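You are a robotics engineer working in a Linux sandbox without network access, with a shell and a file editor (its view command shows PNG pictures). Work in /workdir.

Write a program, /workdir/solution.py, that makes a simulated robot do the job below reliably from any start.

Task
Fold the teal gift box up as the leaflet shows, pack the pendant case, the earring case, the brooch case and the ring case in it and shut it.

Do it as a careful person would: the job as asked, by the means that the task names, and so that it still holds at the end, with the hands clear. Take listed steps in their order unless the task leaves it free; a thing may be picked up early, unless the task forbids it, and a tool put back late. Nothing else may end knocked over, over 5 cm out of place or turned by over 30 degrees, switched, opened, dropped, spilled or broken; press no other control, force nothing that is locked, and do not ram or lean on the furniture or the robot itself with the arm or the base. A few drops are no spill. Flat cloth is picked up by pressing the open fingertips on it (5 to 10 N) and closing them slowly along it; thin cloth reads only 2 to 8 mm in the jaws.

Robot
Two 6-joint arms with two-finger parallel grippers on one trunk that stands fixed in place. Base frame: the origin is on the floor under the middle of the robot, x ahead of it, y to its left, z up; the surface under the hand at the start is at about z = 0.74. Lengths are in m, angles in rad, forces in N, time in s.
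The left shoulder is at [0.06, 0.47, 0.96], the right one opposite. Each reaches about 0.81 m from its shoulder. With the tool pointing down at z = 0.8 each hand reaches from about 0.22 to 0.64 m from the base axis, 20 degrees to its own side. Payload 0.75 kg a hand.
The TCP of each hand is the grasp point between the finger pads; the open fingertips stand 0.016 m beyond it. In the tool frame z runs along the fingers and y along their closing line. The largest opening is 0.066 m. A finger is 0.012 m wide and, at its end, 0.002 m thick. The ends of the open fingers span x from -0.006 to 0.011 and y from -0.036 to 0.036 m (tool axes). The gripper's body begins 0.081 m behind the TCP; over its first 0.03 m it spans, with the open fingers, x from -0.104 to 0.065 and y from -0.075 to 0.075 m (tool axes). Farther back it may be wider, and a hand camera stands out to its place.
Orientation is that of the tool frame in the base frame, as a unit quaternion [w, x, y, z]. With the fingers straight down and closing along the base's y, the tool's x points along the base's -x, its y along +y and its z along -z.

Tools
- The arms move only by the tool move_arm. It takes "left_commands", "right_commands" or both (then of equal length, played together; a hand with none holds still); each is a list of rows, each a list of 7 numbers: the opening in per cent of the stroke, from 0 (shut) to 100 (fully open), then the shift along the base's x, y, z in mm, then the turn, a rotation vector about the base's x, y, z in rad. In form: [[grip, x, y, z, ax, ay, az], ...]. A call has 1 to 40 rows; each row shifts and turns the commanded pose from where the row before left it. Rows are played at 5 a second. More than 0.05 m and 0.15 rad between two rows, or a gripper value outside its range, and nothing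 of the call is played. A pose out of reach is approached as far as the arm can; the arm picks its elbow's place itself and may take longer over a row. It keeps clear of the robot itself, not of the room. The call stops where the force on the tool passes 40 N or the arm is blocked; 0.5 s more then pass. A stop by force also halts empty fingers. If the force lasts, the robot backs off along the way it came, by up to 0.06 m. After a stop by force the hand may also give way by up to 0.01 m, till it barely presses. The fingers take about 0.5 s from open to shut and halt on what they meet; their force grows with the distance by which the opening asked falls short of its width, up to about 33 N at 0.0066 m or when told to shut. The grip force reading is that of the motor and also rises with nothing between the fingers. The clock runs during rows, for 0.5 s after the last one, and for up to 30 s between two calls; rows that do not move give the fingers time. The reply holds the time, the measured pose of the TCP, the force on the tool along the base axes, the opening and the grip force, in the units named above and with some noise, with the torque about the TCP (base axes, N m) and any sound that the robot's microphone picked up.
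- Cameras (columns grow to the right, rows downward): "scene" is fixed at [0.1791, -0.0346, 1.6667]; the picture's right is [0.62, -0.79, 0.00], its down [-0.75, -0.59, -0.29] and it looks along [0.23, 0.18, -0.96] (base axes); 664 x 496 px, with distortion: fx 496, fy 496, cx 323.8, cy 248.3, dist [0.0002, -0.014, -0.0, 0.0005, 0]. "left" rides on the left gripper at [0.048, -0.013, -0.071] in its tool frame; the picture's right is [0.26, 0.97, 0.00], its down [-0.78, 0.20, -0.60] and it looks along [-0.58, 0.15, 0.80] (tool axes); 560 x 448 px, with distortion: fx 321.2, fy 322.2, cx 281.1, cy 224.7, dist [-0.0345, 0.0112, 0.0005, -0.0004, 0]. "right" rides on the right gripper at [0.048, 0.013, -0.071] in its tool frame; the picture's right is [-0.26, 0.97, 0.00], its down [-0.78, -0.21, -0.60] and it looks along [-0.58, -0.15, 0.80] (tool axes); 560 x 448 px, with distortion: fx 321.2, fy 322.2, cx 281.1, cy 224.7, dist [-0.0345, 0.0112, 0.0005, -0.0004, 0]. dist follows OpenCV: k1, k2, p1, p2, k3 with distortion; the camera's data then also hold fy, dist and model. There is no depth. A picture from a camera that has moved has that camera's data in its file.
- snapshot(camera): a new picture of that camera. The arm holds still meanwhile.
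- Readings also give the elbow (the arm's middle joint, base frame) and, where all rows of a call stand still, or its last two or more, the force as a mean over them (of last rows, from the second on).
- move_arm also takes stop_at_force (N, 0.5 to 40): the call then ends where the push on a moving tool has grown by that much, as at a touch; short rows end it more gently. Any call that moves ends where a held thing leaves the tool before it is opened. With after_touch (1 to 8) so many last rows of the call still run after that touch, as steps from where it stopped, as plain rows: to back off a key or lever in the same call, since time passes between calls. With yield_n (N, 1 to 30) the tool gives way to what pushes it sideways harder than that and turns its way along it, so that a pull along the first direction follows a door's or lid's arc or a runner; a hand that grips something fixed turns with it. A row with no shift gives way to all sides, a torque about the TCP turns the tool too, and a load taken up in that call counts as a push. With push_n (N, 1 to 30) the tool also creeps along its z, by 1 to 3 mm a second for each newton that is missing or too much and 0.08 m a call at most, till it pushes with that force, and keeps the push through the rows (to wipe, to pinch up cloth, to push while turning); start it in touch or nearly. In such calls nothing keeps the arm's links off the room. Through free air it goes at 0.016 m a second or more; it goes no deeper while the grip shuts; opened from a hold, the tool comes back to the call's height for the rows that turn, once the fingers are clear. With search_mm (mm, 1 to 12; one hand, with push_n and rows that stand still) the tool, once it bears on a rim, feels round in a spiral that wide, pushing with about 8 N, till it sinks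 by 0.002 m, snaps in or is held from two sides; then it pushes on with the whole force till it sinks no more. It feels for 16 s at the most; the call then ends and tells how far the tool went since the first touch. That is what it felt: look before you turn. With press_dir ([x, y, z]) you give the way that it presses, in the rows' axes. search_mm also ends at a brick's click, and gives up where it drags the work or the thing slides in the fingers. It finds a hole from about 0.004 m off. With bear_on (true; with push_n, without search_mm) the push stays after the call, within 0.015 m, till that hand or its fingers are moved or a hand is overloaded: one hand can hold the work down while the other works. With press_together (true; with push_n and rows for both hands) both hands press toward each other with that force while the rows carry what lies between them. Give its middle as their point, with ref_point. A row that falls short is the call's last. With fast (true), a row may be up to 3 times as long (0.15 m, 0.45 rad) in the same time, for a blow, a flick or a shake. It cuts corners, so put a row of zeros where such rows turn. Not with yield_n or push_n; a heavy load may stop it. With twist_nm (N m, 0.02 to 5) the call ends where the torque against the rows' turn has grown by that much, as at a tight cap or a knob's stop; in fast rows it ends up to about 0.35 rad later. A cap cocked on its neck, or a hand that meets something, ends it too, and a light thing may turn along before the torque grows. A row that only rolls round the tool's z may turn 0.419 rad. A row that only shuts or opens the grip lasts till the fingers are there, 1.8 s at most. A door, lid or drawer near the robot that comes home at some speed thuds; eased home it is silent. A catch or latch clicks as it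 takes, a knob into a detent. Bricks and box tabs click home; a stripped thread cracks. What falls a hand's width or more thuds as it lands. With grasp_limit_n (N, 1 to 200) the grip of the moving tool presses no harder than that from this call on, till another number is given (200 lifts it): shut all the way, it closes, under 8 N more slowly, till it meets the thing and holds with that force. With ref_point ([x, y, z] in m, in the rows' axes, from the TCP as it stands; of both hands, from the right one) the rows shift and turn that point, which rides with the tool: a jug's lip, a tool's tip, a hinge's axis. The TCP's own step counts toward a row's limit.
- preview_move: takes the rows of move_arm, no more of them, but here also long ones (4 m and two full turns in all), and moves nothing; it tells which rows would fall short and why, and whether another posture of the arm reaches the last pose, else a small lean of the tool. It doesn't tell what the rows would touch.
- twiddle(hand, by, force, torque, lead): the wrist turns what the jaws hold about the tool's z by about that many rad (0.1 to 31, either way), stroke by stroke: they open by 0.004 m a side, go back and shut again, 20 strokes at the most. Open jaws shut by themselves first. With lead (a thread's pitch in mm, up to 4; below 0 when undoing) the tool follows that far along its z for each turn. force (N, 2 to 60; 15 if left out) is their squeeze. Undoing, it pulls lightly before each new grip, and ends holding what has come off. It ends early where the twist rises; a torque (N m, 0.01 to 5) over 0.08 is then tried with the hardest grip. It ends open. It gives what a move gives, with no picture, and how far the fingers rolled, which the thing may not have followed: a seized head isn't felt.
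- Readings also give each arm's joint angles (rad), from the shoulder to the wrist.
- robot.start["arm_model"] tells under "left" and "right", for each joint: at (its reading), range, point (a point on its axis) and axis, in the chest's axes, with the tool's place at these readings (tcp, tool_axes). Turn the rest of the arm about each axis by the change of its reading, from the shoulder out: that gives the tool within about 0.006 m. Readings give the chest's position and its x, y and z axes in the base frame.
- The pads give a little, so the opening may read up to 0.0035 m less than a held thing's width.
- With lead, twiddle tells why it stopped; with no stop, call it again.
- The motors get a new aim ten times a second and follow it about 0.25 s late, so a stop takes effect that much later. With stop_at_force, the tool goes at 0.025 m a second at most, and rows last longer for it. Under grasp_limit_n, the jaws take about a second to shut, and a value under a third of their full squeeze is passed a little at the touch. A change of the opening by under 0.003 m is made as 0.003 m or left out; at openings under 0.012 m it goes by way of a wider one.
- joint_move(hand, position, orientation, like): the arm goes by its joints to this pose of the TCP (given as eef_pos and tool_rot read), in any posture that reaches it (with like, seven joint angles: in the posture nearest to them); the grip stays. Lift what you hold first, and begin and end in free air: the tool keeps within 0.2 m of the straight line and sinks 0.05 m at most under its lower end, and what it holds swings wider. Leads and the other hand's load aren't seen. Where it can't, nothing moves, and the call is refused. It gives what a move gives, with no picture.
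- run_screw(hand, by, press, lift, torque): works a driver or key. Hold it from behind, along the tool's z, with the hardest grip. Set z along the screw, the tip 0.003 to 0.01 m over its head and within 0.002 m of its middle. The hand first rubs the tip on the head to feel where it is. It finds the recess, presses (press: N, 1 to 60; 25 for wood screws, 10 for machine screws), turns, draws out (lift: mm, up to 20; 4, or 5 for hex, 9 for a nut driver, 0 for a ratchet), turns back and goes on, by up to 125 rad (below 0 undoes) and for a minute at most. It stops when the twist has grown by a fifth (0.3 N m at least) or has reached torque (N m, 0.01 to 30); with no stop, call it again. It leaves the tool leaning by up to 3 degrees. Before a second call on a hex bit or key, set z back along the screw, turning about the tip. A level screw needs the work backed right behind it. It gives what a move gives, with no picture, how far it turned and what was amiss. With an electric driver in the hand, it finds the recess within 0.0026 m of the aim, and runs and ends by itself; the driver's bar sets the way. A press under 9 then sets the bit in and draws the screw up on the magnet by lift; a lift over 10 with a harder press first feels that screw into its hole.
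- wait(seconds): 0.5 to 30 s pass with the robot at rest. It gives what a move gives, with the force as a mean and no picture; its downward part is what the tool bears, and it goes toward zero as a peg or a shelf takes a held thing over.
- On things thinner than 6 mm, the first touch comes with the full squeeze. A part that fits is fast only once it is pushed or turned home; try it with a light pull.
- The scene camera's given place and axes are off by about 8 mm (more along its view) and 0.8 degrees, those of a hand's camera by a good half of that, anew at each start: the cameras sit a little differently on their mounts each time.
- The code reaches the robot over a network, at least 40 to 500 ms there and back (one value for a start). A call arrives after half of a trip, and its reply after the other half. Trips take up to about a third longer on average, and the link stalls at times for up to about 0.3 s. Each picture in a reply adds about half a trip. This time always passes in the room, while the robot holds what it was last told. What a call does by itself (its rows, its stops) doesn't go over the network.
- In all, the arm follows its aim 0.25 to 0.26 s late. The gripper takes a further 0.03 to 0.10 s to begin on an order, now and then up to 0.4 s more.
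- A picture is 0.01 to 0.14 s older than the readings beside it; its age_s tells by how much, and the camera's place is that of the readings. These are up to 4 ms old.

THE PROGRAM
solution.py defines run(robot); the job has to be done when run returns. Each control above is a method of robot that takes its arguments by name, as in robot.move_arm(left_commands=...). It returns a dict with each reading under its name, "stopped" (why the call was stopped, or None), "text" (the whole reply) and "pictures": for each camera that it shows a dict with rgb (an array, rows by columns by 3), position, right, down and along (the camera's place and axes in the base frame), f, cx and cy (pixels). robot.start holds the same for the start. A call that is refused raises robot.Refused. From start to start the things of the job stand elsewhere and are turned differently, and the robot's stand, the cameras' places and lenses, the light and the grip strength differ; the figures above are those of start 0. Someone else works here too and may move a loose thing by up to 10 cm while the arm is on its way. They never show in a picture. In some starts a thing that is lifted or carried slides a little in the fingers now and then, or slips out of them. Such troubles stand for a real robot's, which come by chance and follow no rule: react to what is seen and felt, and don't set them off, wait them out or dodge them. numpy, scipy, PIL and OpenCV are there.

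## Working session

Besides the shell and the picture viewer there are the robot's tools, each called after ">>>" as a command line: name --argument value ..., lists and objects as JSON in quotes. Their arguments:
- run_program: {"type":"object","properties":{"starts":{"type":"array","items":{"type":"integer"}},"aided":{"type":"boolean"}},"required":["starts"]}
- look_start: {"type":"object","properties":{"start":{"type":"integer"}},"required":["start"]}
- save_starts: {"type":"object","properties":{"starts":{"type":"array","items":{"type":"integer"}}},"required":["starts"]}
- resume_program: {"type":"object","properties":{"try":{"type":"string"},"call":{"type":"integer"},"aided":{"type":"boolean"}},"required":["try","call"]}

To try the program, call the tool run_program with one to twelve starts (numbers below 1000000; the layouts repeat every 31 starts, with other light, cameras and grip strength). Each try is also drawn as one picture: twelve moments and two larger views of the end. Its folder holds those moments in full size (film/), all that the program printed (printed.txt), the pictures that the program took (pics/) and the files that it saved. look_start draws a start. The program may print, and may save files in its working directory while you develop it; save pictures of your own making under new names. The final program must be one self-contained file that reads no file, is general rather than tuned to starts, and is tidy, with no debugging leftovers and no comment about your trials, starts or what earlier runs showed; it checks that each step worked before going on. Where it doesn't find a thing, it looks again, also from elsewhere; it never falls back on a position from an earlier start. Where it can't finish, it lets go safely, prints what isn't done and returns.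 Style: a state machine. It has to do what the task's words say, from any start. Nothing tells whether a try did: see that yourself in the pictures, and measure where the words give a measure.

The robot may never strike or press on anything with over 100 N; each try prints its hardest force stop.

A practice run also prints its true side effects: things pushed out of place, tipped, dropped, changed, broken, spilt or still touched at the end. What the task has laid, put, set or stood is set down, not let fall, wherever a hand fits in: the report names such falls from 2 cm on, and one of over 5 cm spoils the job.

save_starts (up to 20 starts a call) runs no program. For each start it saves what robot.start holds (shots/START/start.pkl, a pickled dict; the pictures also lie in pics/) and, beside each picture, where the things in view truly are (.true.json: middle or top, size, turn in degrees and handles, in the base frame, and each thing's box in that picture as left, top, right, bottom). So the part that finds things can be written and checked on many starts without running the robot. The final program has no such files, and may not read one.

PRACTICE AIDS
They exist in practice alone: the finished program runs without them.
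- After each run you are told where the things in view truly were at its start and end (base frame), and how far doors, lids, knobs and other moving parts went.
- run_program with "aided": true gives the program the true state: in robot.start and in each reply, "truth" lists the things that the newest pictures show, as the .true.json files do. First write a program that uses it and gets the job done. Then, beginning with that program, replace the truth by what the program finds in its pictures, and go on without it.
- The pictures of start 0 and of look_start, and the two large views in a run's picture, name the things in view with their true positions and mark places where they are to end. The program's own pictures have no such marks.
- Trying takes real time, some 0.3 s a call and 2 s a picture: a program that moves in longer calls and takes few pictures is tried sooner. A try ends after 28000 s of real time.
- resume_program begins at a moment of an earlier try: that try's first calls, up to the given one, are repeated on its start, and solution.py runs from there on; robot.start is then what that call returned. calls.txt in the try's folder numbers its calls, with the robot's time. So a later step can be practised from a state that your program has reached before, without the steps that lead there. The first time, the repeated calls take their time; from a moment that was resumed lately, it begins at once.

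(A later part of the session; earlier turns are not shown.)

```bash
cd /workdir && cat src/g_steps.py dev.py
```

```text
# ---------------------------------------------------------------- folding

HOLD = 15.0                                # how hard the other hand bears on the blank, in N
PITCHES = degrees(0, -15, 15, -30, 30, cost=0.006)
DWELL = 4.0                                # how long a crease is kept bent for it to take its set, in s
# For each kind of panel: how far it is bent, and the least angle at which it has to rest afterwards.
BENDS = {"side": (149, 79), "ear": (152, 72), "front": (80, 25), "wing": (163, 83), "flap": (112, 42), "back": (91, 18)}


def kind_of(crease):
    return crease.split()[-1]


def set_after(angle):
    """The angle that a crease springs back to after it was bent this far."""
    return 0.6 * angle - 4 * DEG


def holding(strokes, xs, ys, z=3):
    """The holds on a grid of spots (in mm) that stay clear of the card while these strokes fold it."""
    return holds_on(product(xs, ys, [z]), [key.angles for key in strokes[0].keys]) if strokes else []


def expect(belief, **angles):
    for name, angle in angles.items():
        belief.guess(name, angle, 8 * DEG)


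def lifting(crease, angles):
    flat = [name for name in PANELS if angles.get(name, 0.0) < 7 * DEG]
    shift = 35 if kind_of(crease) == "side" else 15
    strokes = choices(partial(lift_keys, crease), angles, flat, u=millimetres(0, -shift, shift),
                      pitch=degrees(0, -15, 15, -30, 30, cost=0.01), flip=FLIPS)
    return Task(f"lift the {crease}", [crease], strokes, [], lift)


def lift(rig, plan):
    side, hand = plan.side, rig.hands[plan.side]
    make_way(rig, side, rig.belief.box() @ plan.stroke.poses[0])
    keys = reach_for(rig, side, plan.stroke)
    follow(rig, side, keys[1:3] + pushing(keys[2:4], -20 * EZ), 0.025)
    rig.bear(side, 21)
    rig.grip(side, 0.0, grasp_limit_n=12)
    follow(rig, side, pushing(shut_on(keys[4:-2]), hand.push), 0.025)
    rig.grip(side, hand.width + 3.5 * MM, grasp_limit_n=200)
    follow(rig, side, keys[-2:], 0.04)
    rig.belief.loosen("place", [6 * MM, 6 * MM, 0.03])
    expect(rig.belief, **{plan.task.creases[0]: 15 * DEG})


def sweeping(creases, angles):
    crease, kind = creases[0], kind_of(creases[0])
    shift, away = 30 if kind in ("side", "front") else 15, np.sign(PANELS[crease].axis[1])
    strokes = choices(partial(sweep_keys, creases, BENDS[kind][0] * DEG), angles, creases,
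                      u=millimetres(0, -shift, shift), lean=degrees(22, 32, best=28), pitch=PITCHES, flip=FLIPS)
    spots = {"side": (away * np.array([50, 30, 10]), (0, -40, 40)), "front": ((0, -25, 25), (10, 40)),
             "wing": (away * np.array([50, 10]), (150, 180, 210)), "flap": ((0, -30, 30), (120, 140))}[kind]
    return Task(f"fold the {crease} up", list(creases[::2]), strokes, [holding(strokes, *spots)], sweep)


def sweep(rig, plan):
    side, crease = plan.side, plan.task.creases[0]
    press(rig, OTHER[side], plan.holds[0], HOLD)
    keys = reach_for(rig, side, plan.stroke)
    rest = set_after(keys[-1].angles[crease])
    follow(rig, side, [keys[1]._replace(pose=shifted(keys[1].pose, 5 * MM * EZ))])
    rig.settle(side)
    follow_held(rig, side, keys[1:], 0.04)
    rig.wait(DWELL)
    follow_held(rig, side, pushing([key for key in keys[:1:-1] if key.angles[crease] > rest - 15 * DEG], NO_PUSH), 0.06)
    rig.back_off(side, 0.045)
    unpress(rig, OTHER[side])
    expect(rig.belief, **{crease: rest})
    for name in borne_by([crease]):
        rig.belief.loosen(name, 5 * DEG)


def twisting(ear, angles):
    strokes = choices(partial(ear_keys, ear, BENDS["ear"][0] * DEG), angles, [ear, PANELS[ear].parent],
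                      pitch=degrees(0, -15, 15), flip=FLIPS)
    holds = holding(strokes, (0, -40, 40), -PANELS[ear].axis[0] * np.array([0, 40, 85]))
    return Task(f"fold the {ear} in", [ear], strokes, [holds], partial(bend, 84 * DEG, 12.0, HOLD, DWELL))


def crimping(angles):
    strokes = choices(crimp_keys, angles, ROLL, u=millimetres(0, -30, 30), pitch=PITCHES, flip=FLIPS)
    return Task("crease the inner wall", ["inner", "front"], strokes, [holding(strokes, (0, -35, 35), (45, 90))],
                partial(bend, 44 * DEG, 200.0, HOLD, DWELL))


def raising(angles):
    wings = ["left wing", "right wing"]
    strokes = choices(back_keys, angles, wings, wing=dict.fromkeys(wings, 0.0), along=millimetres(155, 170, best=170),
                      lean=degrees(0, 15), share={0.3: 0.05, 0.5: 0.0}, flip=FLIPS)
    return Task("raise the back wall", ["back", "lid"], strokes, [holding(strokes, (0, -60, 60), [-63], 44)],
                partial(bend, 34 * DEG, 8.0, 22.0, 0.5))


def bend(rest, squeeze, force, dwell, rig, plan):
    """Take a panel by its faces, carry it through the stroke and back to where its crease will rest, and let go."""
    side, crease = plan.side, plan.task.creases[0]
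    press(rig, OTHER[side], plan.holds[0], force)
    keys = reach_for(rig, side, plan.stroke)
    follow(rig, side, keys[:2])
    if rig.grip(side, 0.0, grasp_limit_n=squeeze) > 7 * MM:
        raise Trouble(f"the fingers did not close on the {crease}")
    follow(rig, side, shut_on(keys[2:]), 0.06)
    rig.wait(dwell)
    follow(rig, side, shut_on(key for key in keys[::-1] if key.angles[crease] > rest), 0.08)
    rig.grip(side, keys[0].opening, grasp_limit_n=200)
    rig.back_off(side, 0.04)
    unpress(rig, OTHER[side])
    expect(rig.belief, **{crease: rest})
    for name in hinged_on(crease):
        rig.belief.loosen(name, 3 * DEG)


def rolling(angles):
    ears = ["left front ear", "right front ear"]
    strokes = choices(roll_keys, angles, [*ROLL, *ears], u=millimetres(0, -15, 15, -30, 30), lean=degrees(32, best=32),
                      pitch=degrees(0, -15, 15, cost=0.008), flip=FLIPS)
    on_top = holds_on(product((-74, 74), [-63], [46.5]), [strokes[0].keys[-1].angles]) if strokes else []
    return Task("fold the inner wall down", ["front", "inner"], strokes, [holding(strokes, (0, -25, 25), [48]), on_top], roll)


def roll(rig, plan):
    """Roll the front over its ears and pinch it; then press on its top and ease the pinch till the tabs click home."""
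    side, other = plan.side, OTHER[plan.side]
    press(rig, other, plan.holds[0], 18.0)
    keys = reach_for(rig, side, plan.stroke)
    rig.sounds = ""
    follow_held(rig, side, keys[1:], 0.04)
    rig.move(side, Key(rig.aim(side), 0.0))
    if rig.grip(side, 0.0) < 12 * MM:
        unpress(rig, other)
        expect(rig.belief, front=SQUARE, top=58 * DEG, inner=122 * DEG)
        press(rig, other, plan.holds[1], 26.0, look=False)
        for squeeze in (9, 6, 3, 1):
            if rig.sounds.count("click") < 2:
                rig.grip(side, 0.0, grasp_limit_n=squeeze)
                rig.wait(1.0)
    rig.grip(side, FORK, grasp_limit_n=200)
    rig.back_off(side, 0.05)
    unpress(rig, other)
    expect(rig.belief, **dict(zip(ROLL, np.multiply((89, 81, 99) if "click" in rig.sounds else (53, 30, 68), DEG))))
    for name in ("left side", "right side", "left front ear", "right front ear"):
        rig.belief.guess(name, (88 if "click" in rig.sounds else 80) * DEG, 4 * DEG)


def step_for(crease, angles):
    """What has to be done next to a crease, as a maker of that task; None if it is folded."""
    kind, angle = kind_of(crease), angles[crease]
    if kind == "side" and any(angles[ear] > 30 * DEG for ear in borne_by([crease])[1:]):
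        return None
    if angle < BENDS[kind][1] * DEG:
        if kind == "ear":
            return partial(twisting, crease, angles)
        if kind == "back":
            return partial(raising, angles)
        creases = ROLL if kind == "front" else (crease,)
        if sum(angles[name] for name in creases) < 6 * DEG:
            return partial(lifting, creases[-1], angles)
        return partial(sweeping, creases, angles)
    if kind == "front" and not is_latched(angles):
        return partial(crimping if angles["inner"] < 22 * DEG else rolling, angles)
    return None


FOLDS = [("left side", "right side"), ("left front ear", "right front ear", "left back ear", "right back ear"),
         ("front",), ("left wing", "right wing", "flap"), ("back",)]


def folding_steps(angles):
    """The steps that are open in the first stage of the folding that is not done."""
    for stage in FOLDS:
        steps = [step for step in (step_for(crease, angles) for crease in stage) if step]
        if steps:
            return steps
    return []


# ---------------------------------------------------------------- packing

def spot_cases(rig, picture, names, reach=0.14, least=0.8):
    """Look for cases near where they were last seen, and note where they are. Returns the names of those found."""
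    belief, room, found = rig.belief, rig.room, []
    for name in names:
        last = place_of(belief.box() @ belief.packed[name]) if name in belief.packed else room.cases.get(name)
        place, score = find_case(belief, picture, name, *(((0.4, -0.05), 0.36) if last is None else (last, reach)))
        if score > (0.88 if last is None else least):
            period = SQUARE if CASES[name][0] == CASES[name][1] else np.pi
            place[2] -= 0 if last is None else period * np.round((place[2] - last[2]) / period)
            in_box = inverse(belief.box()) @ placed(place)
            belief.packed.pop(name, None)
            if lies_inside(name, in_box):
                belief.packed[name] = in_box
            else:
                room.cases[name] = place
            found.append(name)
    room.measure()
    return found


def locate(rig, name):
    """Find a case, and note where the other loose ones lie."""
    loose = [other for other in CASES if other not in rig.belief.packed or other == name]
    if name in spot_cases(rig, overlook(rig), loose):
        return
    for near in (rig.room.cases.get(name, (0.42, -0.14)), rig.belief["place"]):
        for picture in views_of(rig, np.r_[near[:2], TABLE_Z], ("right", "left"), (0, 25)):
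            rig.belief.packed.pop(name, None)
            rig.room.cases[name] = np.r_[near[:2], 0.0]
            if name in spot_cases(rig, picture, [name], 0.2):
                return
    raise Trouble(f"the {name} is not to be seen")


def packing(rig, name):
    belief, angles, case = rig.belief, rig.belief.angles(), placed(rig.room.cases[name])
    packed = [case_points(other, at) for other, at in belief.packed.items()]
    in_box = np.concatenate([card_points(angles, CREASES), *packed])
    around = np.concatenate([carry(belief.box(), in_box)] + [
        case_points(other, placed(at)) for other, at in rig.room.cases.items() if other not in (name, *belief.packed)])
    turns = np.arange(4) * SQUARE if CASES[name][0] == CASES[name][1] else (0, np.pi)
    slots = [frame(turn(yaw * EZ), (x * (CASES[name][0] + 7 * MM), y, 0))
             for x, y, yaw in product((-1, 1), (-22 * MM, 25 * MM), turns)]
    slots = [slot for slot in slots if all(cdist(case_points(name, slot), points).min() > 4 * MM for points in packed)]
    strokes = []
    for axis, (pitch, cost), flip in product((0, 1), degrees(0, -15, 15, -28, 28, -40, 40).items(), FLIPS):
        grasp = grasp_key(name, axis, pitch, flip)
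        pose, opening = case @ grasp.pose, min(grasp.opening + 6 * MM, STROKE)
        if rig.room.hand_fits(hand_corners(pose, 0)[:8 * len(PALM)]) and clearance(pose, opening, around, around) > 0:
            sides = [side for side in SIDES if rig.hands[side].chain.room(rig.solve(side, pose)) > 0.1]
            strokes += [Stroke(partial(setting_keys, slot, grasp), angles, cost, sides) for slot in slots if sides
                        and clearance(slot @ grasp.pose, grasp.opening, in_box, in_box) > -0.5 * MM]
    return Task(f"pack the {name}", [], strokes, [], partial(pack, name))


def pack(name, rig, plan):
    side, belief, (slot, grasp) = plan.side, rig.belief, plan.stroke.make.args
    before, wide = rig.room.cases[name], min(grasp.opening + 8 * MM, STROKE)

    def over_case(height):
        return rig.within_reach(side, shifted(placed(rig.room.cases[name]) @ grasp.pose, height * EZ))

    park(rig, OTHER[side])
    rig.travel(side, over_case(0.06), STROKE)
    if not spot_cases(rig, rig.picture(side), [name], 0.02, 0.55) or abs(rig.room.cases[name][2] - before[2]) > 0.3:
        raise Trouble(f"the {name} has moved")
    rig.move(side, Key(over_case(0.022), wide))
    rig.settle(side)
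    rig.move(side, over_case(0), speed=0.04)
    if abs(rig.grip(side, 0.0) - grasp.opening + 7.5 * MM) > 4.5 * MM:
        raise Trouble(f"the fingers missed the {name}")
    try:
        keys = shut_on(plan.stroke.keys)
        rig.travel(side, rig.within_reach(side, belief.box() @ keys[0].pose), margin=0.018)
        confirm(rig, side)
        follow(rig, side, keys[:1])
        rig.settle(side)
        follow(rig, side, keys[1:] + [keys[-1]._replace(push=-3 * EZ)], 0.04)
    except Trouble:
        if rig.hands[side].width > grasp.opening / 2:
            rig.travel(side, over_case(0), margin=0.018)
        raise
    rig.move(side, Key(rig.aim(side), 0.0))
    rig.grip(side, grasp.opening)
    follow(rig, side, plan.stroke.keys[::-1])
    belief.packed[name] = slot
    check_packed(rig, side)


def check_packed(rig, side):
    """See each case that should be in the box; one that does not show there counts as loose again."""
    unseen = set(rig.belief.packed)
    for picture in views_of(rig, rig.belief.box()[:3, 3], (side, OTHER[side]), (0, 25)):
        if take_in(rig.belief, picture) is not None:
            unseen -= set(spot_cases(rig, picture, sorted(unseen), 0.03, 0.55))
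        if not unseen:
            return
    for name in unseen:
        del rig.belief.packed[name]


# ---------------------------------------------------------------- shutting

def shutting(angles):
    strokes = choices(lid_keys, angles, COVER, u=millimetres(0), lean=degrees(28, best=28), pitch=PITCHES, flip=FLIPS)
    fronts = choices(front_keys, angles, PANELS, u=millimetres(0), lean=degrees(38, 46, best=40), pitch=PITCHES,
                     flip=FLIPS)
    return Task("shut the lid", ["lid", "back", "flap"], strokes, [fronts], shut)


def shut(rig, plan):
    """One hand brings the lid over; the other holds the box meanwhile, then folds the flap in behind the front wall."""
    belief, side, front, hold = rig.belief, plan.side, OTHER[plan.side], plan.holds[0]
    press(rig, front, hold, 22.0)
    keys = plan.stroke.make(belief.angles())
    rig.travel(side, belief.box() @ keys[0].pose, keys[0].opening)
    follow(rig, side, keys[1:-2])
    follow(rig, front, [Key(shifted(hold.poses[0], np.array(way) * MM), 0.0) for way in (0, (0, -8, 8), (0, -40, 35))])
    follow(rig, side, keys[-2:], 0.04)
    box, last = belief.box(), keys[-1]
    for name, angle, spread in (("back", SQUARE, 1), ("lid", last.angles["lid"], 4), ("flap", belief.angle("flap"), 4),
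                                ("left back ear", SQUARE, 1), ("right back ear", SQUARE, 1)):
        belief.guess(name, angle, spread * DEG)
    belief.loosen("place", [4 * MM, 4 * MM, 0.02])
    take_in(belief, rig.picture(front), searches=[(0.0, 0.0)])
    angles = belief.angles()
    back, lid, flap = (angles[name] for name in COVER)

    def on_flap(lid_angle, flap_angle):
        return tuck_keys([(back, lid_angle, flap_angle)], *hold.make.args, angles)[0]

    def on_lid(angle, down, forward):
        key = lowered(last, angle + last.angles["lid"] - lid, np.array([0, -forward, -down]))
        return Key(box @ key.pose, key.opening, box[:3, :3] @ key.push)

    def together(key, angle, down):
        rig.move_both({front: on_box(rig, [key]), side: [on_lid(angle, down, key.push[1])]}, 0.025)

    key, out = on_flap(lid, flap), panel_frames(np.eye(4), angles)["flap"][:3, :3] @ -EZ
    follow(rig, front, [Key(shifted(key.pose, way), 0.0) for way in (0.012 * out - 0.02 * EY, 0.006 * out)], 0.06)
    rig.settle(front)
    for i, stage in enumerate(np.linspace((lid, flap), (lid + 3 * DEG, 118 * DEG), 6)):
        key = on_flap(*stage)
        together(key, *((lid, 4) if i < 2 else (lid - 1.5 * DEG, 0)))
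    drop = carry(key.pose, TIP)[2] - 48 * MM
    key = key._replace(pose=shifted(key.pose, (0, -0.15 * drop, -drop)), push=key.push - 1.5 * EZ)
    together(key, lid + 0.4 * DEG * drop / MM - 2 * DEG, 0)
    together(key, 80 * DEG, 6)
    together(Key(shifted(key.pose, (0, -0.014, 0.003)), 0.0), 81 * DEG, 8)
    follow(rig, front, [Key(shifted(key.pose, (0, -0.05, 0.035)), 0.0)])
    rig.move(side, on_lid(88 * DEG, 12, 3), on_lid(93 * DEG, 15, 3), speed=0.02)
    rig.move(side, rig.aim(side), shifted(rig.aim(side), box[:3, :3] @ (0, 0.003, 0.008)), speed=0.02)
    rig.back_off(side, 0.05)
    belief.loosen("place", [4 * MM, 4 * MM, 0.02])
    expect(belief, back=88 * DEG, lid=93 * DEG, flap=87 * DEG)


def is_shut(angles):
    return angles["back"] > 80 * DEG and angles["back"] + angles["lid"] > 175 * DEG


# ======================================================= dev harness
import pickle, os, time, traceback
np.set_printoptions(precision=1, suppress=True, linewidth=220)
RESUME = None; STOP = None; SPLIT = (); PICS = True
def say(*a):
    open('log.txt', 'a').write(' '.join(str(x) for x in a) + '\n')
SHORT = {'left side': 'Ls', 'right side': 'Rs', 'left front ear': 'LF', 'right front ear': 'RF', 'left back ear': 'LB', 'right back ear': 'RB',
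         'front': 'fr', 'top': 'top', 'inner': 'in', 'back': 'bk', 'lid': 'lid', 'left wing': 'Lw', 'right wing': 'Rw', 'flap': 'flap'}
THEIRS = {'front': 'front wall', 'top': 'wall top', 'inner': 'inner wall', 'back': 'back wall', 'flap': 'lid flap', 'left wing': 'left lid wing', 'right wing': 'right lid wing'}
class Recorder:
    def __init__(s, robot):
        s.r = robot; s.start = robot.start; s.Refused = robot.Refused; s.n = 0; s.calls = []; s.truth = {}; s.fresh = set(); s.note(robot.start); s.last = robot.start
    def note(s, r):
        if r.get('truth'):
            t = r['truth']; t = t['things'] if isinstance(t, dict) else t
            s.fresh = {x['name'] for x in t}
            for x in t: s.truth[x['name']] = x
    def __getattr__(s, name):
        f = getattr(s.r, name)
        def call(**kw):
            s.n += 1
            r = f(**kw); s.note(r)
            if 'clock' in r: s.last = r
            ex = [l for l in r['text'].split('\n') if not l.startswith(('stops so far', 'clock', 'left_', 'right_', 'chest', 'left joints', 'right joints'))]
            if name != 'snapshot' and (r.get('stopped') or ex): say('   !', s.n, name, r.get('stopped') or '', ex)
            s.calls.append((s.n, name, kw, {k: v for k, v in r.items() if k not in ('pictures', 'text')}))
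            return r
        return call
JOB = []
def tang(k):
    R = JOB[0].rig.robot; n = 'teal gift box ' + THEIRS.get(k, k); t = R.truth.get(n)
    return '%.0f%s' % (t['now'], '' if n in R.fresh else '?') if t else '-'
def focus():
    P = JOB[0].plan
    if not P or not P.task.creases: return []
    c = P.task.creases
    return ['front', 'top', 'inner', 'left side', 'right side', 'left front ear'] if 'inner' in c else ['back', 'lid', 'flap', 'left wing', 'right wing'] if 'lid' in c else c
def tstate():
    R = JOB[0].rig.robot; b = R.truth.get('teal gift box')
    return ('T %.0f %.0f %.0f y%.0f t%s ' % (*np.array(b['centre']) * 1000, b['yaw'], b['tilt']) if b else '') + ' '.join('%s %s' % (SHORT[k], tang(k)) for k in focus()) if b else ''
def st(rig, side, tag=''):
    h = rig.hands[side]; inv = inverse(rig.belief.box())
    p = carry(inv @ rig.pose(side), TIP) * 1000; a = carry(inv @ rig.aim(side), TIP) * 1000
    say('%3d   %s %s' % (rig.robot.n, tag, side[0]), p.round().astype(int), 'miss', p - a, 'F', (inv[:3, :3] @ h.force).round().astype(int), 'w %.1f' % (h.width * 1000), '|', tstate())
def overlay(B, p, name):
    im = np.ascontiguousarray(p.rgb[..., ::-1].clip(0, 255).astype(np.uint8))
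    px, ac, _ = B.box_edges(p, B.hidden(p, B.camera(p), 7))
    if len(px):
        off, ok = p.falling_edges(p.teal, px, ac, np.full(len(px), 2.5), 4)
        for u, o, k in zip(px, off, ok): cv2.circle(im, tuple(np.round(u * 16).astype(int)), 14, (0, 255, 255) if k and abs(o) < 1.3 else (0, 0, 255), -1, shift=4)
    cv2.imwrite(name + '.jpg', im)
SCANS = []
_scan = Belief.scan
def scan(self, p, c):
    r = _scan(self, p, c); SCANS.append(' '.join('%s %.0f(%.0f)' % (SHORT[k], a / DEG, 100 * l) for k, (a, l) in r.items())); return r
Belief.scan = scan
_take_in = take_in
def take_in(B, p, creases=(), **k):
    SCANS.clear(); r = _take_in(B, p, creases, **k); R = JOB[0].rig.robot
    if PICS: overlay(B, p, 'o%03d' % R.n)
    off = [(SHORT[k], round(B.angle(k) / DEG), tang(k)) for k in SHORT if tang(k) != '-' and tang(k)[-1] != '?' and abs(float(tang(k)) - B.angle(k) / DEG) > 6]
    say('%3d  look' % R.n, p.camera[0], 'ok' if r is not None else 'FAIL', '%d/%d %.2f' % B.quality, 'B %.0f %.0f y%.1f' % tuple(B['place'] * (1000, 1000, 1 / DEG)), ' '.join('%s %.0f' % (SHORT[k], B.angle(k) / DEG) for k in creases), SCANS or '', '|', tstate(), 'OFF %s' % off if off else ''); return r
_find_case = find_case
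def find_case(B, p, name, near, reach):
    pl, sc = _find_case(B, p, name, near, reach); R = JOB[0].rig.robot; t = R.truth.get(name)
    say('%3d  case' % R.n, p.camera[0], name[:4], '%.2f' % sc, None if pl is None else pl * (1000, 1000, 1 / DEG), t and (t['centre'], t['yaw'], t['tilt'])); return pl, sc
def splitting(f, tag):
    def g(rig, side, keys, *a, **k):
        keys = list(keys); P = JOB[0].plan; n = 2 if P and any(s in P.task.name for s in SPLIT) else 999
        for i in range(0, len(keys), n):
            try: f(rig, side, keys[i:i + n], *a, **k)
            finally:
                A = keys[i:i + n][-1].angles
                st(rig, side, tag + (' ' + str([round(A[c] / DEG) for c in (ROLL if 'inner' in P.task.creases else P.task.creases)]) if A and P else ''))
    return g
follow = splitting(follow, 'f'); follow_held = splitting(follow_held, 'h')
_grip = Rig.grip
def grip(rig, side, *a, **k):
    r = _grip(rig, side, *a, **k); st(rig, side, 'grip %s' % k.get('grasp_limit_n', '')); return r
Rig.grip = grip
_both = Rig.move_both
def move_both(rig, w, speed):
    r = _both(rig, w, speed); st(rig, list(w)[0], 'both'); return r
Rig.move_both = move_both
_plan_any = plan_any
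def plan_any(rig, makers, content):
    t = time.process_time(); P, way = _plan_any(rig, makers, content)
    num = lambda m: [round(float(a), 3) for a in m.args if isinstance(a, (int, float))]
    say('%3d PLAN %.0fs' % (rig.robot.n, time.process_time() - t), P.task.name, P.side, '%.2f' % P.score, num(P.stroke.make), [(np.round(h.poses[0][:3, 3] * 1000).astype(int).tolist(), num(h.make)) for h in P.holds], len(way) or '', way[-1] * (1000, 1000, 1 / DEG) if way else ''); return P, way
def checkpoint(job):
    rig = job.rig; B = rig.belief
    pickle.dump(dict(n=rig.robot.n, mean=B.mean, cov=B.cov, packed=B.packed, hands={s: {k: v for k, v in vars(h).items() if k != 'chain'} for s, h in rig.hands.items()}, truth=rig.robot.truth, bare=np.packbits(rig.room.bare), cases=rig.room.cases, hauls=job.hauls), open('ck_%d.pkl' % rig.robot.n, 'wb'))
def restore(job, path):
    rig = job.rig; c = pickle.load(open(path, 'rb')); rig.robot.n = c['n']; B = rig.belief; B.mean, B.cov, B.packed = c['mean'], c['cov'], c['packed']
    for s, h in rig.hands.items(): vars(h).update(c['hands'][s])
    rig.robot.truth = {**c['truth'], **rig.robot.truth}; rig.room.bare = np.unpackbits(c['bare'])[:len(rig.room.bare)] > 0; rig.room.cases = c['cases']; rig.room.measure(); job.hauls = c['hauls']; job.calibrated = True
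class Halt(Exception): pass
class DevJob(Job):
    def find(self):
        if RESUME and not self.calibrated: restore(self, RESUME); return self.choose
        return Job.find(self)
    def choose(self):
        checkpoint(self); say('%3d == choose t=%.0f' % (self.rig.robot.n, self.rig.robot.last.get('clock', 0))); return Job.choose(self)
    def perform(self):
        if STOP and STOP(self): raise Halt(self.plan.task.name)
        return Job.perform(self)
    def recover(self):
        say('%3d TROUBLE' % self.rig.robot.n, self.troubles[-1]); return Job.recover(self)
    def give_up(self):
        say('%3d GIVE UP' % self.rig.robot.n, self.troubles[-1]); return Job.give_up(self)
def run(robot):
    job = DevJob(Recorder(robot)); JOB[:] = [job]
    try: job.run()
    except Halt as e: say('halt before', e)
    except Exception: say(traceback.format_exc()); print(traceback.format_exc()[-600:])
    say('END', job.rig.robot.n, dict((k, v) for k, v in job.tries.items() if v > 1), job.troubles, ' '.join('%s %s' % (v, tang(k)) for k, v in SHORT.items()))
    pickle.dump(job.rig.robot.calls, open('calls.pkl', 'wb'))
```

```bash
cd /workdir && cat src/b_vision.py
```

```text
# ---------------------------------------------------------------- pictures

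class Picture:
    """A picture with the lens distortion taken out, and the arm's joints when it was taken."""

    def __init__(self, camera, data, joints, openings):
        self.camera, self.joints, self.openings = camera, joints, openings
        self.focal = np.array([data["f"], data.get("fy", data["f"])])
        self.centre = np.array([data["cx"], data["cy"]])
        axes = Rotation.from_matrix(np.array([data["right"], data["down"], data["along"]], float).T)
        self.given = frame(axes.as_matrix(), data["position"])
        lens = np.array([[self.focal[0], 0, self.centre[0]], [0, self.focal[1], self.centre[1]], [0, 0, 1]])
        self.height, self.width = data["rgb"].shape[:2]
        maps = cv2.initUndistortRectifyMap(lens, np.array(data.get("dist", np.zeros(5)), float), None, lens,
                                           (self.width, self.height), cv2.CV_32FC1)
        rgb = cv2.remap(np.asarray(data["rgb"], np.float32), *maps, cv2.INTER_LINEAR, borderMode=cv2.BORDER_REPLICATE)
        self.rgb = cv2.GaussianBlur(rgb, (0, 0), 0.7)
        red, green, blue = np.moveaxis(self.rgb, 2, 0)
        self.teal = green - 1.1 * red - np.maximum(0, blue - 1.15 * green)
        self.is_teal = (green > 1.45 * red + 4) & (green > 0.78 * blue) & (blue > 0.6 * green)
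        share = self.teal / (green + 8)
        self.level, usual = np.median(np.c_[self.teal[self.is_teal], share[self.is_teal]].tolist() or [(30, 0.6)], axis=0)
        self.evidence = np.where(self.is_teal, np.clip(4 * share / usual - 2.4, -1, 1), -1)

    def pixels(self, pose, points):
        """Where points fall in the picture from this camera pose, and their depths."""
        local = carry(inverse(pose), points)
        return local[:, :2] / np.maximum(local[:, 2:], 1e-3) * self.focal + self.centre, local[:, 2]

    def rays(self, pose, pixels):
        """Directions through pixels, scaled to a depth of one."""
        return np.c_[(pixels - self.centre) / self.focal, np.ones(len(pixels))] @ pose[:3, :3].T

    def inside(self, pixels, margin=3):
        return ((pixels > margin) & (pixels < (self.width - 1 - margin, self.height - 1 - margin))).all(axis=1)

    def at(self, image, pixels):
        index = np.clip(np.round(pixels), 0, (self.width - 1, self.height - 1)).astype(int)
        return image[index[..., 1], index[..., 0]]

    def slopes(self, pose, points, across):
        """How far each point's pixel moves along `across` per metre that the point moves."""
        local = carry(inverse(pose), points)
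        weighed = across * self.focal / local[:, 2:]
        return np.c_[weighed, -(weighed * local[:, :2]).sum(axis=1) / local[:, 2]] @ pose[:3, :3].T

    def falling_edges(self, image, pixels, across, reach, least):
        """Where the image falls most steeply along `across`, near each pixel, and if it does at all."""
        steps = np.arange(-np.ceil(reach.max()) - 1.5, np.ceil(reach.max()) + 1.6, 0.5)
        spots = pixels[:, None] + steps[None, :, None] * across[:, None]
        profile = map_coordinates(image, [spots[..., 1], spots[..., 0]], order=1, mode="nearest")
        fall, steps = profile[:, :-4] - profile[:, 4:], steps[2:-2]
        peak = (fall[:, 1:-1] >= fall[:, :-2]) & (fall[:, 1:-1] > fall[:, 2:])
        off = abs(steps[1:-1]) / reach[:, None]
        merit = np.where(peak & (off <= 1), np.sqrt(np.maximum(fall[:, 1:-1], 0)) * (1 - 0.6 * off), 0)
        best, row = merit.argmax(axis=1) + 1, np.arange(len(pixels))
        before, top, after = fall[row, best - 1], fall[row, best], fall[row, best + 1]
        offset = steps[best] + 0.25 * np.clip((before - after) / np.minimum(before - 2 * top + after, -1e-3), -1, 1)
        return offset, (merit.max(axis=1) > 0) & (top > least)


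# ---------------------------------------------------------------- what is believed of the world

class Belief:
    """A joint estimate of the arms' and cameras' errors and of the box's place and creases."""

    MOUNT = np.array([0.003, 0.003, 0.007] + [0.006] * 3)
    SCENE = np.array([0.01] * 3 + [0.015] * 3)
    COARSE = 6                                 # pixels to one cell of a silhouette
    JITTER = np.array([0.0002] * 3 + [0.001] * 3)
    # Lines on a fingertip's outline: a point, a direction, a length and the way into the finger.
    TIP_LINES = [((1.0, -0.05, 16.0), (1, 0.006, 0), 6, (0, 0.7, -0.7)),
                 ((-1.48, 0.0, 14.0), (-0.346, 0.092, -1), 14, (0.7, 0.7, 0)),
                 ((9.26, 2.24, 14.0), (0.21, 0.41, -1), 14, (-0.7, -0.7, 0))]

    def __init__(self):
        self.chains = {side: Chain(side) for side in ("left", "right")}
        blocks = [("left", Chain.ERRORS), ("right", Chain.ERRORS), ("left camera", self.MOUNT),
                  ("right camera", self.MOUNT), ("scene camera", self.SCENE), ("jitter", self.JITTER),
                  ("place", [0.02, 0.02, 0.1]), ("lift", [1e-4, 3e-4, 3e-4]), ("creases", [1e-3] * len(CREASES))]
        ends = np.cumsum([len(spread) for _, spread in blocks])
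        self.part = {name: np.arange(end - len(spread), end) for (name, spread), end in zip(blocks, ends)}
        self.part.update({name: self.part["creases"][i:i + 1] for i, name in enumerate(CREASES)})
        self.mean = np.zeros(ends[-1])
        self.cov = np.diag(np.concatenate([spread for _, spread in blocks]) ** 2)
        self.packed = {}                       # the frames of the cases in the box, in the box frame

    def __getitem__(self, name):
        return self.mean[self.part[name]]

    def angle(self, name):
        return float(self[name][0])

    def spread(self, name):
        return np.sqrt(np.diag(self.cov)[self.part[name]])

    def guess(self, name, value, spread):
        """Forget what was known of one part."""
        index = self.part[name]
        self.cov[index, :] = self.cov[:, index] = 0
        self.mean[index], self.cov[index, index] = value, np.square(spread)

    def loosen(self, name, spread):
        self.cov[self.part[name], self.part[name]] += np.square(spread)

    def box(self):
        (x, y, yaw), (z, pitch, roll) = self["place"], self["lift"]
        return frame(turn([pitch, roll, 0]) @ turn(yaw * EZ), (x, y, TABLE_Z + z))

    def angles(self):
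        return dict(zip(CREASES, self["creases"]))

    def frames(self):
        return panel_frames(self.box(), self.angles())

    def tool(self, side, q):
        return self.chains[side].pose(q, self[side])

    def camera(self, picture):
        pose, side = picture.given, picture.camera
        error, jitter = self[side + " camera"], self["jitter"]
        if side != "scene":
            q = picture.joints[side]
            pose = self.tool(side, q) @ inverse(self.chains[side].pose(q)) @ pose
        return pose @ frame(turn(error[3:] + jitter[3:]), error[:3] + jitter[:3])

    def _twists(self, pose_of, names):
        """How a pose moves with each of these parts: rows of (shift at the origin, turn)."""
        twists, base = np.zeros((len(self.mean), 6)), inverse(pose_of())
        for i in np.concatenate([self.part[name] for name in names]):
            self.mean[i] += 1e-6
            step = (pose_of() @ base - np.eye(4)) / 1e-6
            self.mean[i] -= 1e-6
            twists[i] = (*step[:3, 3], step[2, 1], step[0, 2], step[1, 0])
        return twists

    def hidden(self, picture, pose, margin, cases=True):
        """The pixels that the hands, the arms, the platform and the packed cases may cover."""
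        mask, hulls = np.zeros((picture.height, picture.width), np.uint8), [PLATFORM]
        hulls += [points[ConvexHull(points).vertices]
                  for name, at in self.packed.items() if cases for points in [case_points(name, self.box() @ at)]]
        for side, q in picture.joints.items():
            tool, _, points = self.chains[side].links(q, self[side])
            hulls += [carry(tool, finger_hull(s, picture.openings[side])) for s in (1, -1)]
            if side != picture.camera:
                cube = block(-35, 35, -35, 35, -35, 35)
                hulls += [carry(tool, part) for part in PALM]
                hulls += [np.r_[points[i] + cube, points[i + 1] + cube] for i in (1, 2)]
        for hull in hulls:
            dense = hull[:, None, None] + np.linspace(0, 1, 9)[:, None] * (hull - hull[:, None])[:, :, None]
            pixels, depth = picture.pixels(pose, dense.reshape(-1, 3))
            pixels = pixels[(depth > 0.012) & (abs(pixels) < 9000).all(axis=1)]
            if len(pixels) > 2:
                cv2.fillConvexPoly(mask, cv2.convexHull(pixels.astype(np.int32)), 1)
        return cv2.dilate(mask, np.ones((2 * margin + 1,) * 2, np.uint8)) > 0

    def box_edges(self, picture, hidden, without=()):
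        """The borders of teal that should show in a picture, and how they move with the estimate."""
        pose, frames = self.camera(picture), self.frames()
        points = np.concatenate([carry(frames[s.panel], s.points) for s in SOLIDS])
        tangents = np.concatenate([s.tangents @ frames[s.panel][:3, :3].T for s in SOLIDS])
        owners = np.concatenate([[s.panel] * len(s.points) for s in SOLIDS])
        pixels, depth = picture.pixels(pose, points)
        keep = np.flatnonzero((depth > 0.02) & picture.inside(pixels) & ~picture.at(hidden, pixels)
                              & ~np.isin(owners, without))
        points, owners, pixels, depth = points[keep], owners[keep], pixels[keep], depth[keep]
        along = picture.pixels(pose, points + MM * tangents[keep])[0] - pixels + 1e-9
        across = unit(along[:, ::-1] * (1, -1))
        (near, behind), (far, ahead) = (cast(frames, pose[:3, 3], picture.rays(pose, pixels + s * across))
                                        for s in (-0.3, 0.3))
        nearest = np.minimum(near, far)
        keep = (behind != ahead) & (abs(nearest - depth) < 2.5 * MM)
        across[ahead] *= -1
        points, owners, pixels, across = points[keep], owners[keep], pixels[keep], across[keep]
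        slopes = picture.slopes(pose, points, across)
        screws = np.c_[slopes, np.cross(points, slopes)]
        moving = ["jitter", picture.camera + " camera"] + [picture.camera] * (picture.camera != "scene")
        twists = self._twists(self.box, ["place", "lift"]) - self._twists(lambda: self.camera(picture), moving)
        jacobian = screws @ twists.T
        for name in CREASES:
            hinge = frames[name]
            axis, pivot = hinge[:3, :3] @ PANELS[name].axis, carry(hinge, PANELS[name].pivot)
            borne = np.isin(owners, borne_by([name]))
            jacobian[:, self.part[name][0]] = borne * (screws @ np.r_[np.cross(pivot, axis), axis])
        return pixels, across, jacobian

    def tip_edges(self, picture):
        """The outline of the camera's own fingertips, in the form that box_edges gives."""
        side, pose = picture.camera, self.camera(picture)
        tool = self.tool(side, picture.joints[side])
        rows = []
        for s in (1, -1):
            flip, root = np.array([1, s, 1]), s * picture.openings[side] / 2 * EY
            for start, way, length, inward in self.TIP_LINES:
                for step in np.linspace(0, length, 8):
                    point = root + (start + step * unit(way)) * flip * MM
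                    rows.append([point, point + unit(way) * flip * MM, point + np.array(inward) * flip * MM])
        points = carry(tool, rows)
        pixels, ahead, within = (picture.pixels(pose, points[:, i])[0] for i in range(3))
        across = unit((ahead - pixels)[:, ::-1] * (1, -1))
        across *= np.sign(((within - pixels) * across).sum(axis=1))[:, None]
        slopes = picture.slopes(pose, points[:, 0], across)
        twists = self._twists(lambda: self.camera(picture), [side + " camera"])
        return pixels, across, -np.c_[slopes, np.cross(points[:, 0], slopes)] @ twists.T

    def _fit(self, picture, image, edges, least, noise, rounds):
        """Pull the estimate onto the picture's edges. Returns the miss of each edge point, in pixels."""
        prior, known = self.mean.copy(), np.linalg.inv(self.cov)
        doubt, information = self.cov, known
        for i in range(rounds):
            pixels, across, jacobian = edges()
            if len(pixels) < 8:
                self.mean = prior
                return np.full(len(pixels), np.inf)
            sway = np.sqrt(np.einsum("ij,jk,ik->i", jacobian, self.cov, jacobian)) * 0.6 ** i
            sway = np.maximum(sway, np.sqrt(np.einsum("ij,jk,ik->i", jacobian, doubt, jacobian)))
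            reach = np.clip(2.5 * sway + 2, 2.5, 35)
            offset, found = picture.falling_edges(image, pixels, across, reach, least)
            step = np.zeros(len(prior))
            for softness in (0.6, 0.4, 0.25, 0.2):
                miss = (offset - jacobian @ step) / np.maximum(softness * reach, 0.6)
                weight = found / (1 + miss ** 2) ** 1.5 / (noise * np.maximum(1, reach / 6)) ** 2
                information = known + jacobian.T @ (jacobian * weight[:, None])
                step = np.linalg.solve(information, jacobian.T @ (weight * offset) + known @ (prior - self.mean))
            self.mean = self.mean + step
            doubt = np.linalg.inv(information)
        self.cov = (doubt + doubt.T) / 2
        return np.where(found, abs(offset - jacobian @ step), np.inf)

    def fit_tips(self, picture):
        """Learn from the fingertips how the hand's camera sits. Returns the share of them found."""
        self.guess("jitter", 0, self.JITTER)
        light = picture.rgb.max(axis=2)
        finger = np.percentile(light[picture.height // 2:], 20)
        light = 40 * np.log(np.minimum(light, 2.5 * finger + 25) + 10)
        miss = self._fit(picture, light, lambda: self.tip_edges(picture), 4, 1.0, 8)
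        return np.mean(miss < 1.2)

    def fit_box(self, picture, without=()):
        """Learn from the box's edges, those of some panels left out; a picture that disagrees teaches nothing."""
        before = self.mean.copy(), self.cov.copy()
        self.guess("jitter", 0, self.JITTER)
        hidden = self.hidden(picture, self.camera(picture), 7)
        miss = self._fit(picture, picture.teal, lambda: self.box_edges(picture, hidden, without), 0.12 * picture.level,
                         0.9, 8)
        pose, frames = self.camera(picture), self.frames()
        pixels = np.argwhere(~hidden[::8, ::8])[:, ::-1] * 8.0
        depth, teal = cast(frames, pose[:3, 3], picture.rays(pose, pixels))
        teal &= depth < cast(frames, pose[:3, 3], picture.rays(pose, pixels), [s for s in SOLIDS if s.panel in without])[0]
        self.quality = (miss < 1.3).sum(), len(miss), picture.at(picture.is_teal, pixels[teal]).sum() / max(teal.sum(), 1)
        if self.quality[0] >= max(20, 0.6 * len(miss)) and self.quality[2] > 0.85:
            return True
        self.mean, self.cov = before
        return False

    def scan(self, picture, creases):
        """The angles of some creases that best explain a picture.

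        Each comes with its lead over any angle far from it, as a share of the panel's size in the picture.
        """
        pose, box, angles = self.camera(picture), self.box(), self.angles()
        moving = [s for s in SOLIDS if s.panel in borne_by(with_top(dict.fromkeys(creases, 0.0)))]
        fine, coarse = np.arange(0, 136, 3) * DEG, np.arange(0, 91, 18) * DEG
        grid = list(product(*[coarse] * len(creases)))

        def frames(state):
            return panel_frames(box, {**angles, **with_top(dict(zip(creases, state)))})

        swept = [carry(frames(state)[s.panel], s.vertices) for state in grid + [fine[-1:]] for s in moving]
        pixels = np.clip(picture.pixels(pose, np.concatenate(swept))[0], -4000, 4000)
        region = cv2.fillConvexPoly(np.zeros(picture.teal.shape, np.uint8), cv2.convexHull(pixels.astype(np.int32)), 1)
        pixels = np.argwhere((cv2.dilate(region, np.ones((9, 9), np.uint8)) > 0) & ~self.hidden(picture, pose, 7))[:, ::-1]
        stride = max(1.0, len(pixels) / 8000)
        pixels = pixels[np.random.default_rng(0).permutation(len(pixels))[:8000]]
        rays, evidence = picture.rays(pose, pixels), stride * picture.at(picture.evidence, pixels)
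        behind, teal_behind = cast(self.frames(), pose[:3, 3], rays, [s for s in SOLIDS if s not in moving])

        def score(state):
            depth, teal = cast(frames(state), pose[:3, 3], rays, moving)
            return evidence @ np.where(depth < behind, teal, teal_behind)

        state, leads = list(max([[angles[name] for name in creases]] + grid, key=score)), {}
        for i in list(range(len(creases))) * min(len(creases), 2):
            scores = np.array([score(state[:i] + [angle] + state[i + 1:]) for angle in fine])
            state[i] = fine[scores.argmax()]
            solid = next(s for s in moving if s.panel == creases[i])
            depth = picture.pixels(pose, carry(frames(state)[solid.panel], solid.vertices))[1].mean()
            size = ConvexHull(solid.corners).volume * picture.focal.prod() / depth ** 2
            leads[creases[i]] = (scores.max() - scores[abs(fine - state[i]) > 13 * DEG].max()) / size
        return {name: (angle, leads[name]) for name, angle in zip(creases, state)}

    def outline_score(self, looks, place, angles):
        """How well the blank's silhouette covers the teal of some pictures and nothing else."""
        frames = panel_frames(placed(place), angles)
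        corners = np.concatenate([carry(frames[s.panel], s.vertices[len(s.corners):]) for s in SOLIDS])
        score = 0.0
        for picture, pose, evidence in looks:
            pixels = np.clip(picture.pixels(pose, corners)[0], -4000, 4000) * (16 / self.COARSE) - 7
            mask = np.zeros(evidence.shape, np.uint8)
            for polygon in np.split(pixels.astype(np.int32), OUTLINE_ENDS):
                cv2.fillConvexPoly(mask, polygon, 1, shift=4)
            score += cv2.mean(evidence, mask)[0] * cv2.countNonZero(mask)
        return score

    def search(self, pictures, reach, creases=()):
        """Find a box that is too far from the estimate for its edges to be told apart."""
        looks = []
        for picture in pictures:
            pose = self.camera(picture)
            evidence = np.where(picture.is_teal, 1.0, -1.0) * ~self.hidden(picture, pose, 4)
            looks.append((picture, pose, cv2.resize(evidence, None, fx=1 / self.COARSE, fy=1 / self.COARSE,
                                                    interpolation=cv2.INTER_AREA)))

        def score(state):
            return self.outline_score(looks, state[:3], {**self.angles(), **dict(zip(creases, state[3:]))})

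        now = np.r_[self["place"], [self.angle(name) for name in creases]]
        steps = np.r_[0.025, 0.025, 15 * DEG, [20 * DEG] * len(creases)]
        counts = np.round(np.array([reach[0], reach[0], reach[1]]) / steps[:3]).astype(int)
        grid = [now + steps * np.r_[cell, np.zeros(len(creases))] for cell in product(*(range(-n, n + 1) for n in counts))]
        ends = []
        for state in sorted(grid, key=score)[-3:]:
            best = score(state)
            for size in (1, 0.5, 0.25, 0.12):
                for _ in range(8):
                    value, trial = max(((score(state + move), tuple(state + move))
                                        for move in np.r_[np.diag(steps), -np.diag(steps)] * size))
                    if value <= best:
                        break
                    best, state = value, np.array(trial)
            ends.append((best, tuple(state)))
        state = max(ends)[1]
        self.guess("place", state[:3], [0.006, 0.006, 0.04])
        for name, angle in zip(creases, state[3:]):
            self.guess(name, angle, 6 * DEG)


def find_blank(belief, pictures):
    """The flat blank's place (x, y, yaw) from the teal in some pictures."""
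    cell = 5 * MM
    xs, ys = np.meshgrid(np.arange(-0.1, 0.95, cell), np.arange(-0.5, 0.8, cell))
    ground = np.c_[xs.ravel(), ys.ravel(), np.full(xs.size, TABLE_Z + CARD)]
    votes, looks = np.zeros(xs.size), np.zeros(xs.size)
    for picture in pictures:
        pose = belief.camera(picture)
        pixels, depth = picture.pixels(pose, ground)
        teal = picture.at(picture.is_teal, pixels)
        dark = picture.at(picture.rgb.max(axis=2), pixels) < 0.45 * np.percentile(picture.rgb.max(axis=2), 75)
        seen = (depth > 0.05) & picture.inside(pixels) & (teal | ~dark)
        seen &= ~picture.at(belief.hidden(picture, pose, 4), pixels)
        votes += seen * np.where(teal, 1.0, -1.0)
        looks += seen
    evidence = (votes / np.maximum(looks, 1)).reshape(xs.shape).astype(np.float32)
    half, best = 58, (-np.inf, None)
    for yaw in np.arange(0, 360, 3) * DEG:
        shape = np.zeros((2 * half + 1,) * 2, np.uint8)
        for solid in SOLIDS:
            corners = solid.corners @ turn(yaw * EZ)[:2, :2].T / cell + half
            cv2.fillConvexPoly(shape, np.round(corners * 16).astype(np.int32), 1, shift=4)
        template = 2.0 * shape - cv2.dilate(shape, np.ones((5, 5), np.uint8))
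        match = cv2.matchTemplate(evidence, template.astype(np.float32), cv2.TM_CCORR) / abs(template).sum()
        row, column = np.unravel_index(match.argmax(), match.shape)
        if match[row, column] > best[0]:
            best = match[row, column], np.array([xs[0, column + half], ys[row + half, 0], wrap(yaw)])
    return best[1]


def case_colour(picture, name):
    """Where a picture has a case's colour, and a measure in which the case stands out from all around by one or more."""
    red, green, blue = np.moveaxis(np.log(picture.rgb + 4), 2, 0)
    light, warm, cool = green - np.percentile(green, 70), red - green, blue - green
    grey = (abs(warm) < 0.3) & (abs(cool + 0.08) < 0.25)
    return {"pendant case": (grey & (light < -0.45), -green / 0.6),
            "earring case": ((warm > 0.17) & (warm < 0.6) & (cool > -0.05), (warm + cool) / 0.4),
            "brooch case": (grey & (light > -0.2), np.minimum(red, blue) / 0.2),
            "ring case": ((warm > 0.6) & (cool > -0.4), warm / 0.7)}[name]


def find_case(belief, picture, name, near, reach):
    """The place (x, y, yaw) of a case within reach of a point, and how well its outline shows there (0 to 1)."""
    pose, half = belief.camera(picture), CASES[name]
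    hidden = belief.hidden(picture, pose, 4, cases=False)
    coloured, measure = case_colour(picture, name)
    coloured &= ~hidden
    normals = np.repeat([EX, -EX, EY, -EY], 6, axis=0)
    outline = (normals + np.tile(np.linspace(-0.8, 0.8, 6), 4)[:, None] * np.cross(EZ, normals)) * (*half, 0)

    def pixels(points):
        spots, depth = picture.pixels(pose, points.reshape(-1, 3))
        return spots.reshape(*points.shape[:-1], 2), (picture.inside(spots) & (depth > 0.03)).reshape(points.shape[:-1])

    def scores(places, band):
        frames = placed(places)
        inner, outer = (spread_over(frames, outline + s * band * normals + CASE_TOP * EZ) for s in (-1, 1))
        facing = ((outer - inner) * (pose[:3, 3] - outer)).sum(axis=2) > 0
        outer[facing, 2] -= CASE_TOP - CASE_FOOT
        (inner, shown), (outer, _) = pixels(inner), pixels(outer)
        contrast = np.clip(picture.at(measure, inner) - picture.at(measure, outer), -0.3, 1)
        clear = shown & picture.at(coloured, inner) & ~picture.at(hidden, outer) & ~(
            picture.at(coloured, outer) & (contrast < 0.3))
        return (contrast * clear).mean(axis=1)

    steps = np.arange(-reach, reach, 3 * MM)
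    spots = np.array(list(product(steps + near[0], steps + near[1], [TABLE_Z + CASE_TOP])))
    ring, shown = pixels(spots[:, None] + np.array([radial(angle) for angle in np.arange(8) * np.pi / 4]) * 13 * MM)
    spots = spots[(shown & picture.at(coloured, ring)).sum(axis=1) >= 5]
    if not len(spots):
        return None, 0.0
    trials = [np.c_[spots[:, :2], np.full(len(spots), yaw)] for yaw in np.arange(0, 180, 12) * DEG]
    score, place = max((values.max(), tuple(places[values.argmax()]))
                       for places in trials for values in [scores(places, 3.5 * MM)])
    places = place + np.array(list(product(range(-4, 5), repeat=3))) * (MM, MM, 2.5 * DEG)
    values = scores(places, 1.5 * MM) + scores(places, 3 * MM)
    return np.average(places, axis=0, weights=np.exp(20 * (values - values.max()))), score
```

```bash
cd /workdir && ./LG 'runs/059*' 60 440 | cut -c1-230 | head -150; cat LG; cat t18.py; cat mk.sh
```

```text
#!/bin/bash
# LG [run-glob] [from] [to]: condensed log
d=$(ls -d /workdir/runs/${1:-*} | tail -1)
awk -v a=${2:-0} -v b=${3:-9999} '($1+0>=a && $1+0<=b) || $1=="END" || $1 !~ /^[0-9!]/' $d/log.txt | grep -vE "== choose| case " | grep -vE "^ *[0-9]+   ([fh] |grip|both)" | grep -vE "look . ok [0-9/]+ [0-9.]+ B [-0-9]+ [-0-9]+ y[-0-9.]+   \|[^O]*$" | cut -c1-200
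import pickle,sys,numpy as np
np.set_printoptions(precision=3,suppress=True,linewidth=200)
C=pickle.load(open(sys.argv[1]+'/calls.pkl','rb'))
for n,name,kw,r in C:
    if n in map(int,sys.argv[3:]):
        s=sys.argv[2]
        rows=np.array(kw.get(s+'_commands',[]))
        print(n,name,{k:v for k,v in kw.items() if 'commands' not in k},len(rows),rows[:,1:].sum(0) if len(rows) else '')
        if len(rows): print('   dz',rows[:,3].round(1))
        print('   pos',r[s+'_eef_pos'],'F',r[s+'_ft_force'],'T',r[s+'_ft_torque'],'q',r[s+'_joint angles'],r[s+'_gripper_width'],r[s+'_gripper_force'])
#!/bin/bash
cd /workdir; cat src/[a-z]_*.py dev.py "$@" > solution.py; python3 -m py_compile solution.pyls: cannot access '/workdir/runs/runs/059*': No such file or directory
awk: fatal: cannot open file `/log.txt' for reading: No such file or directory
```

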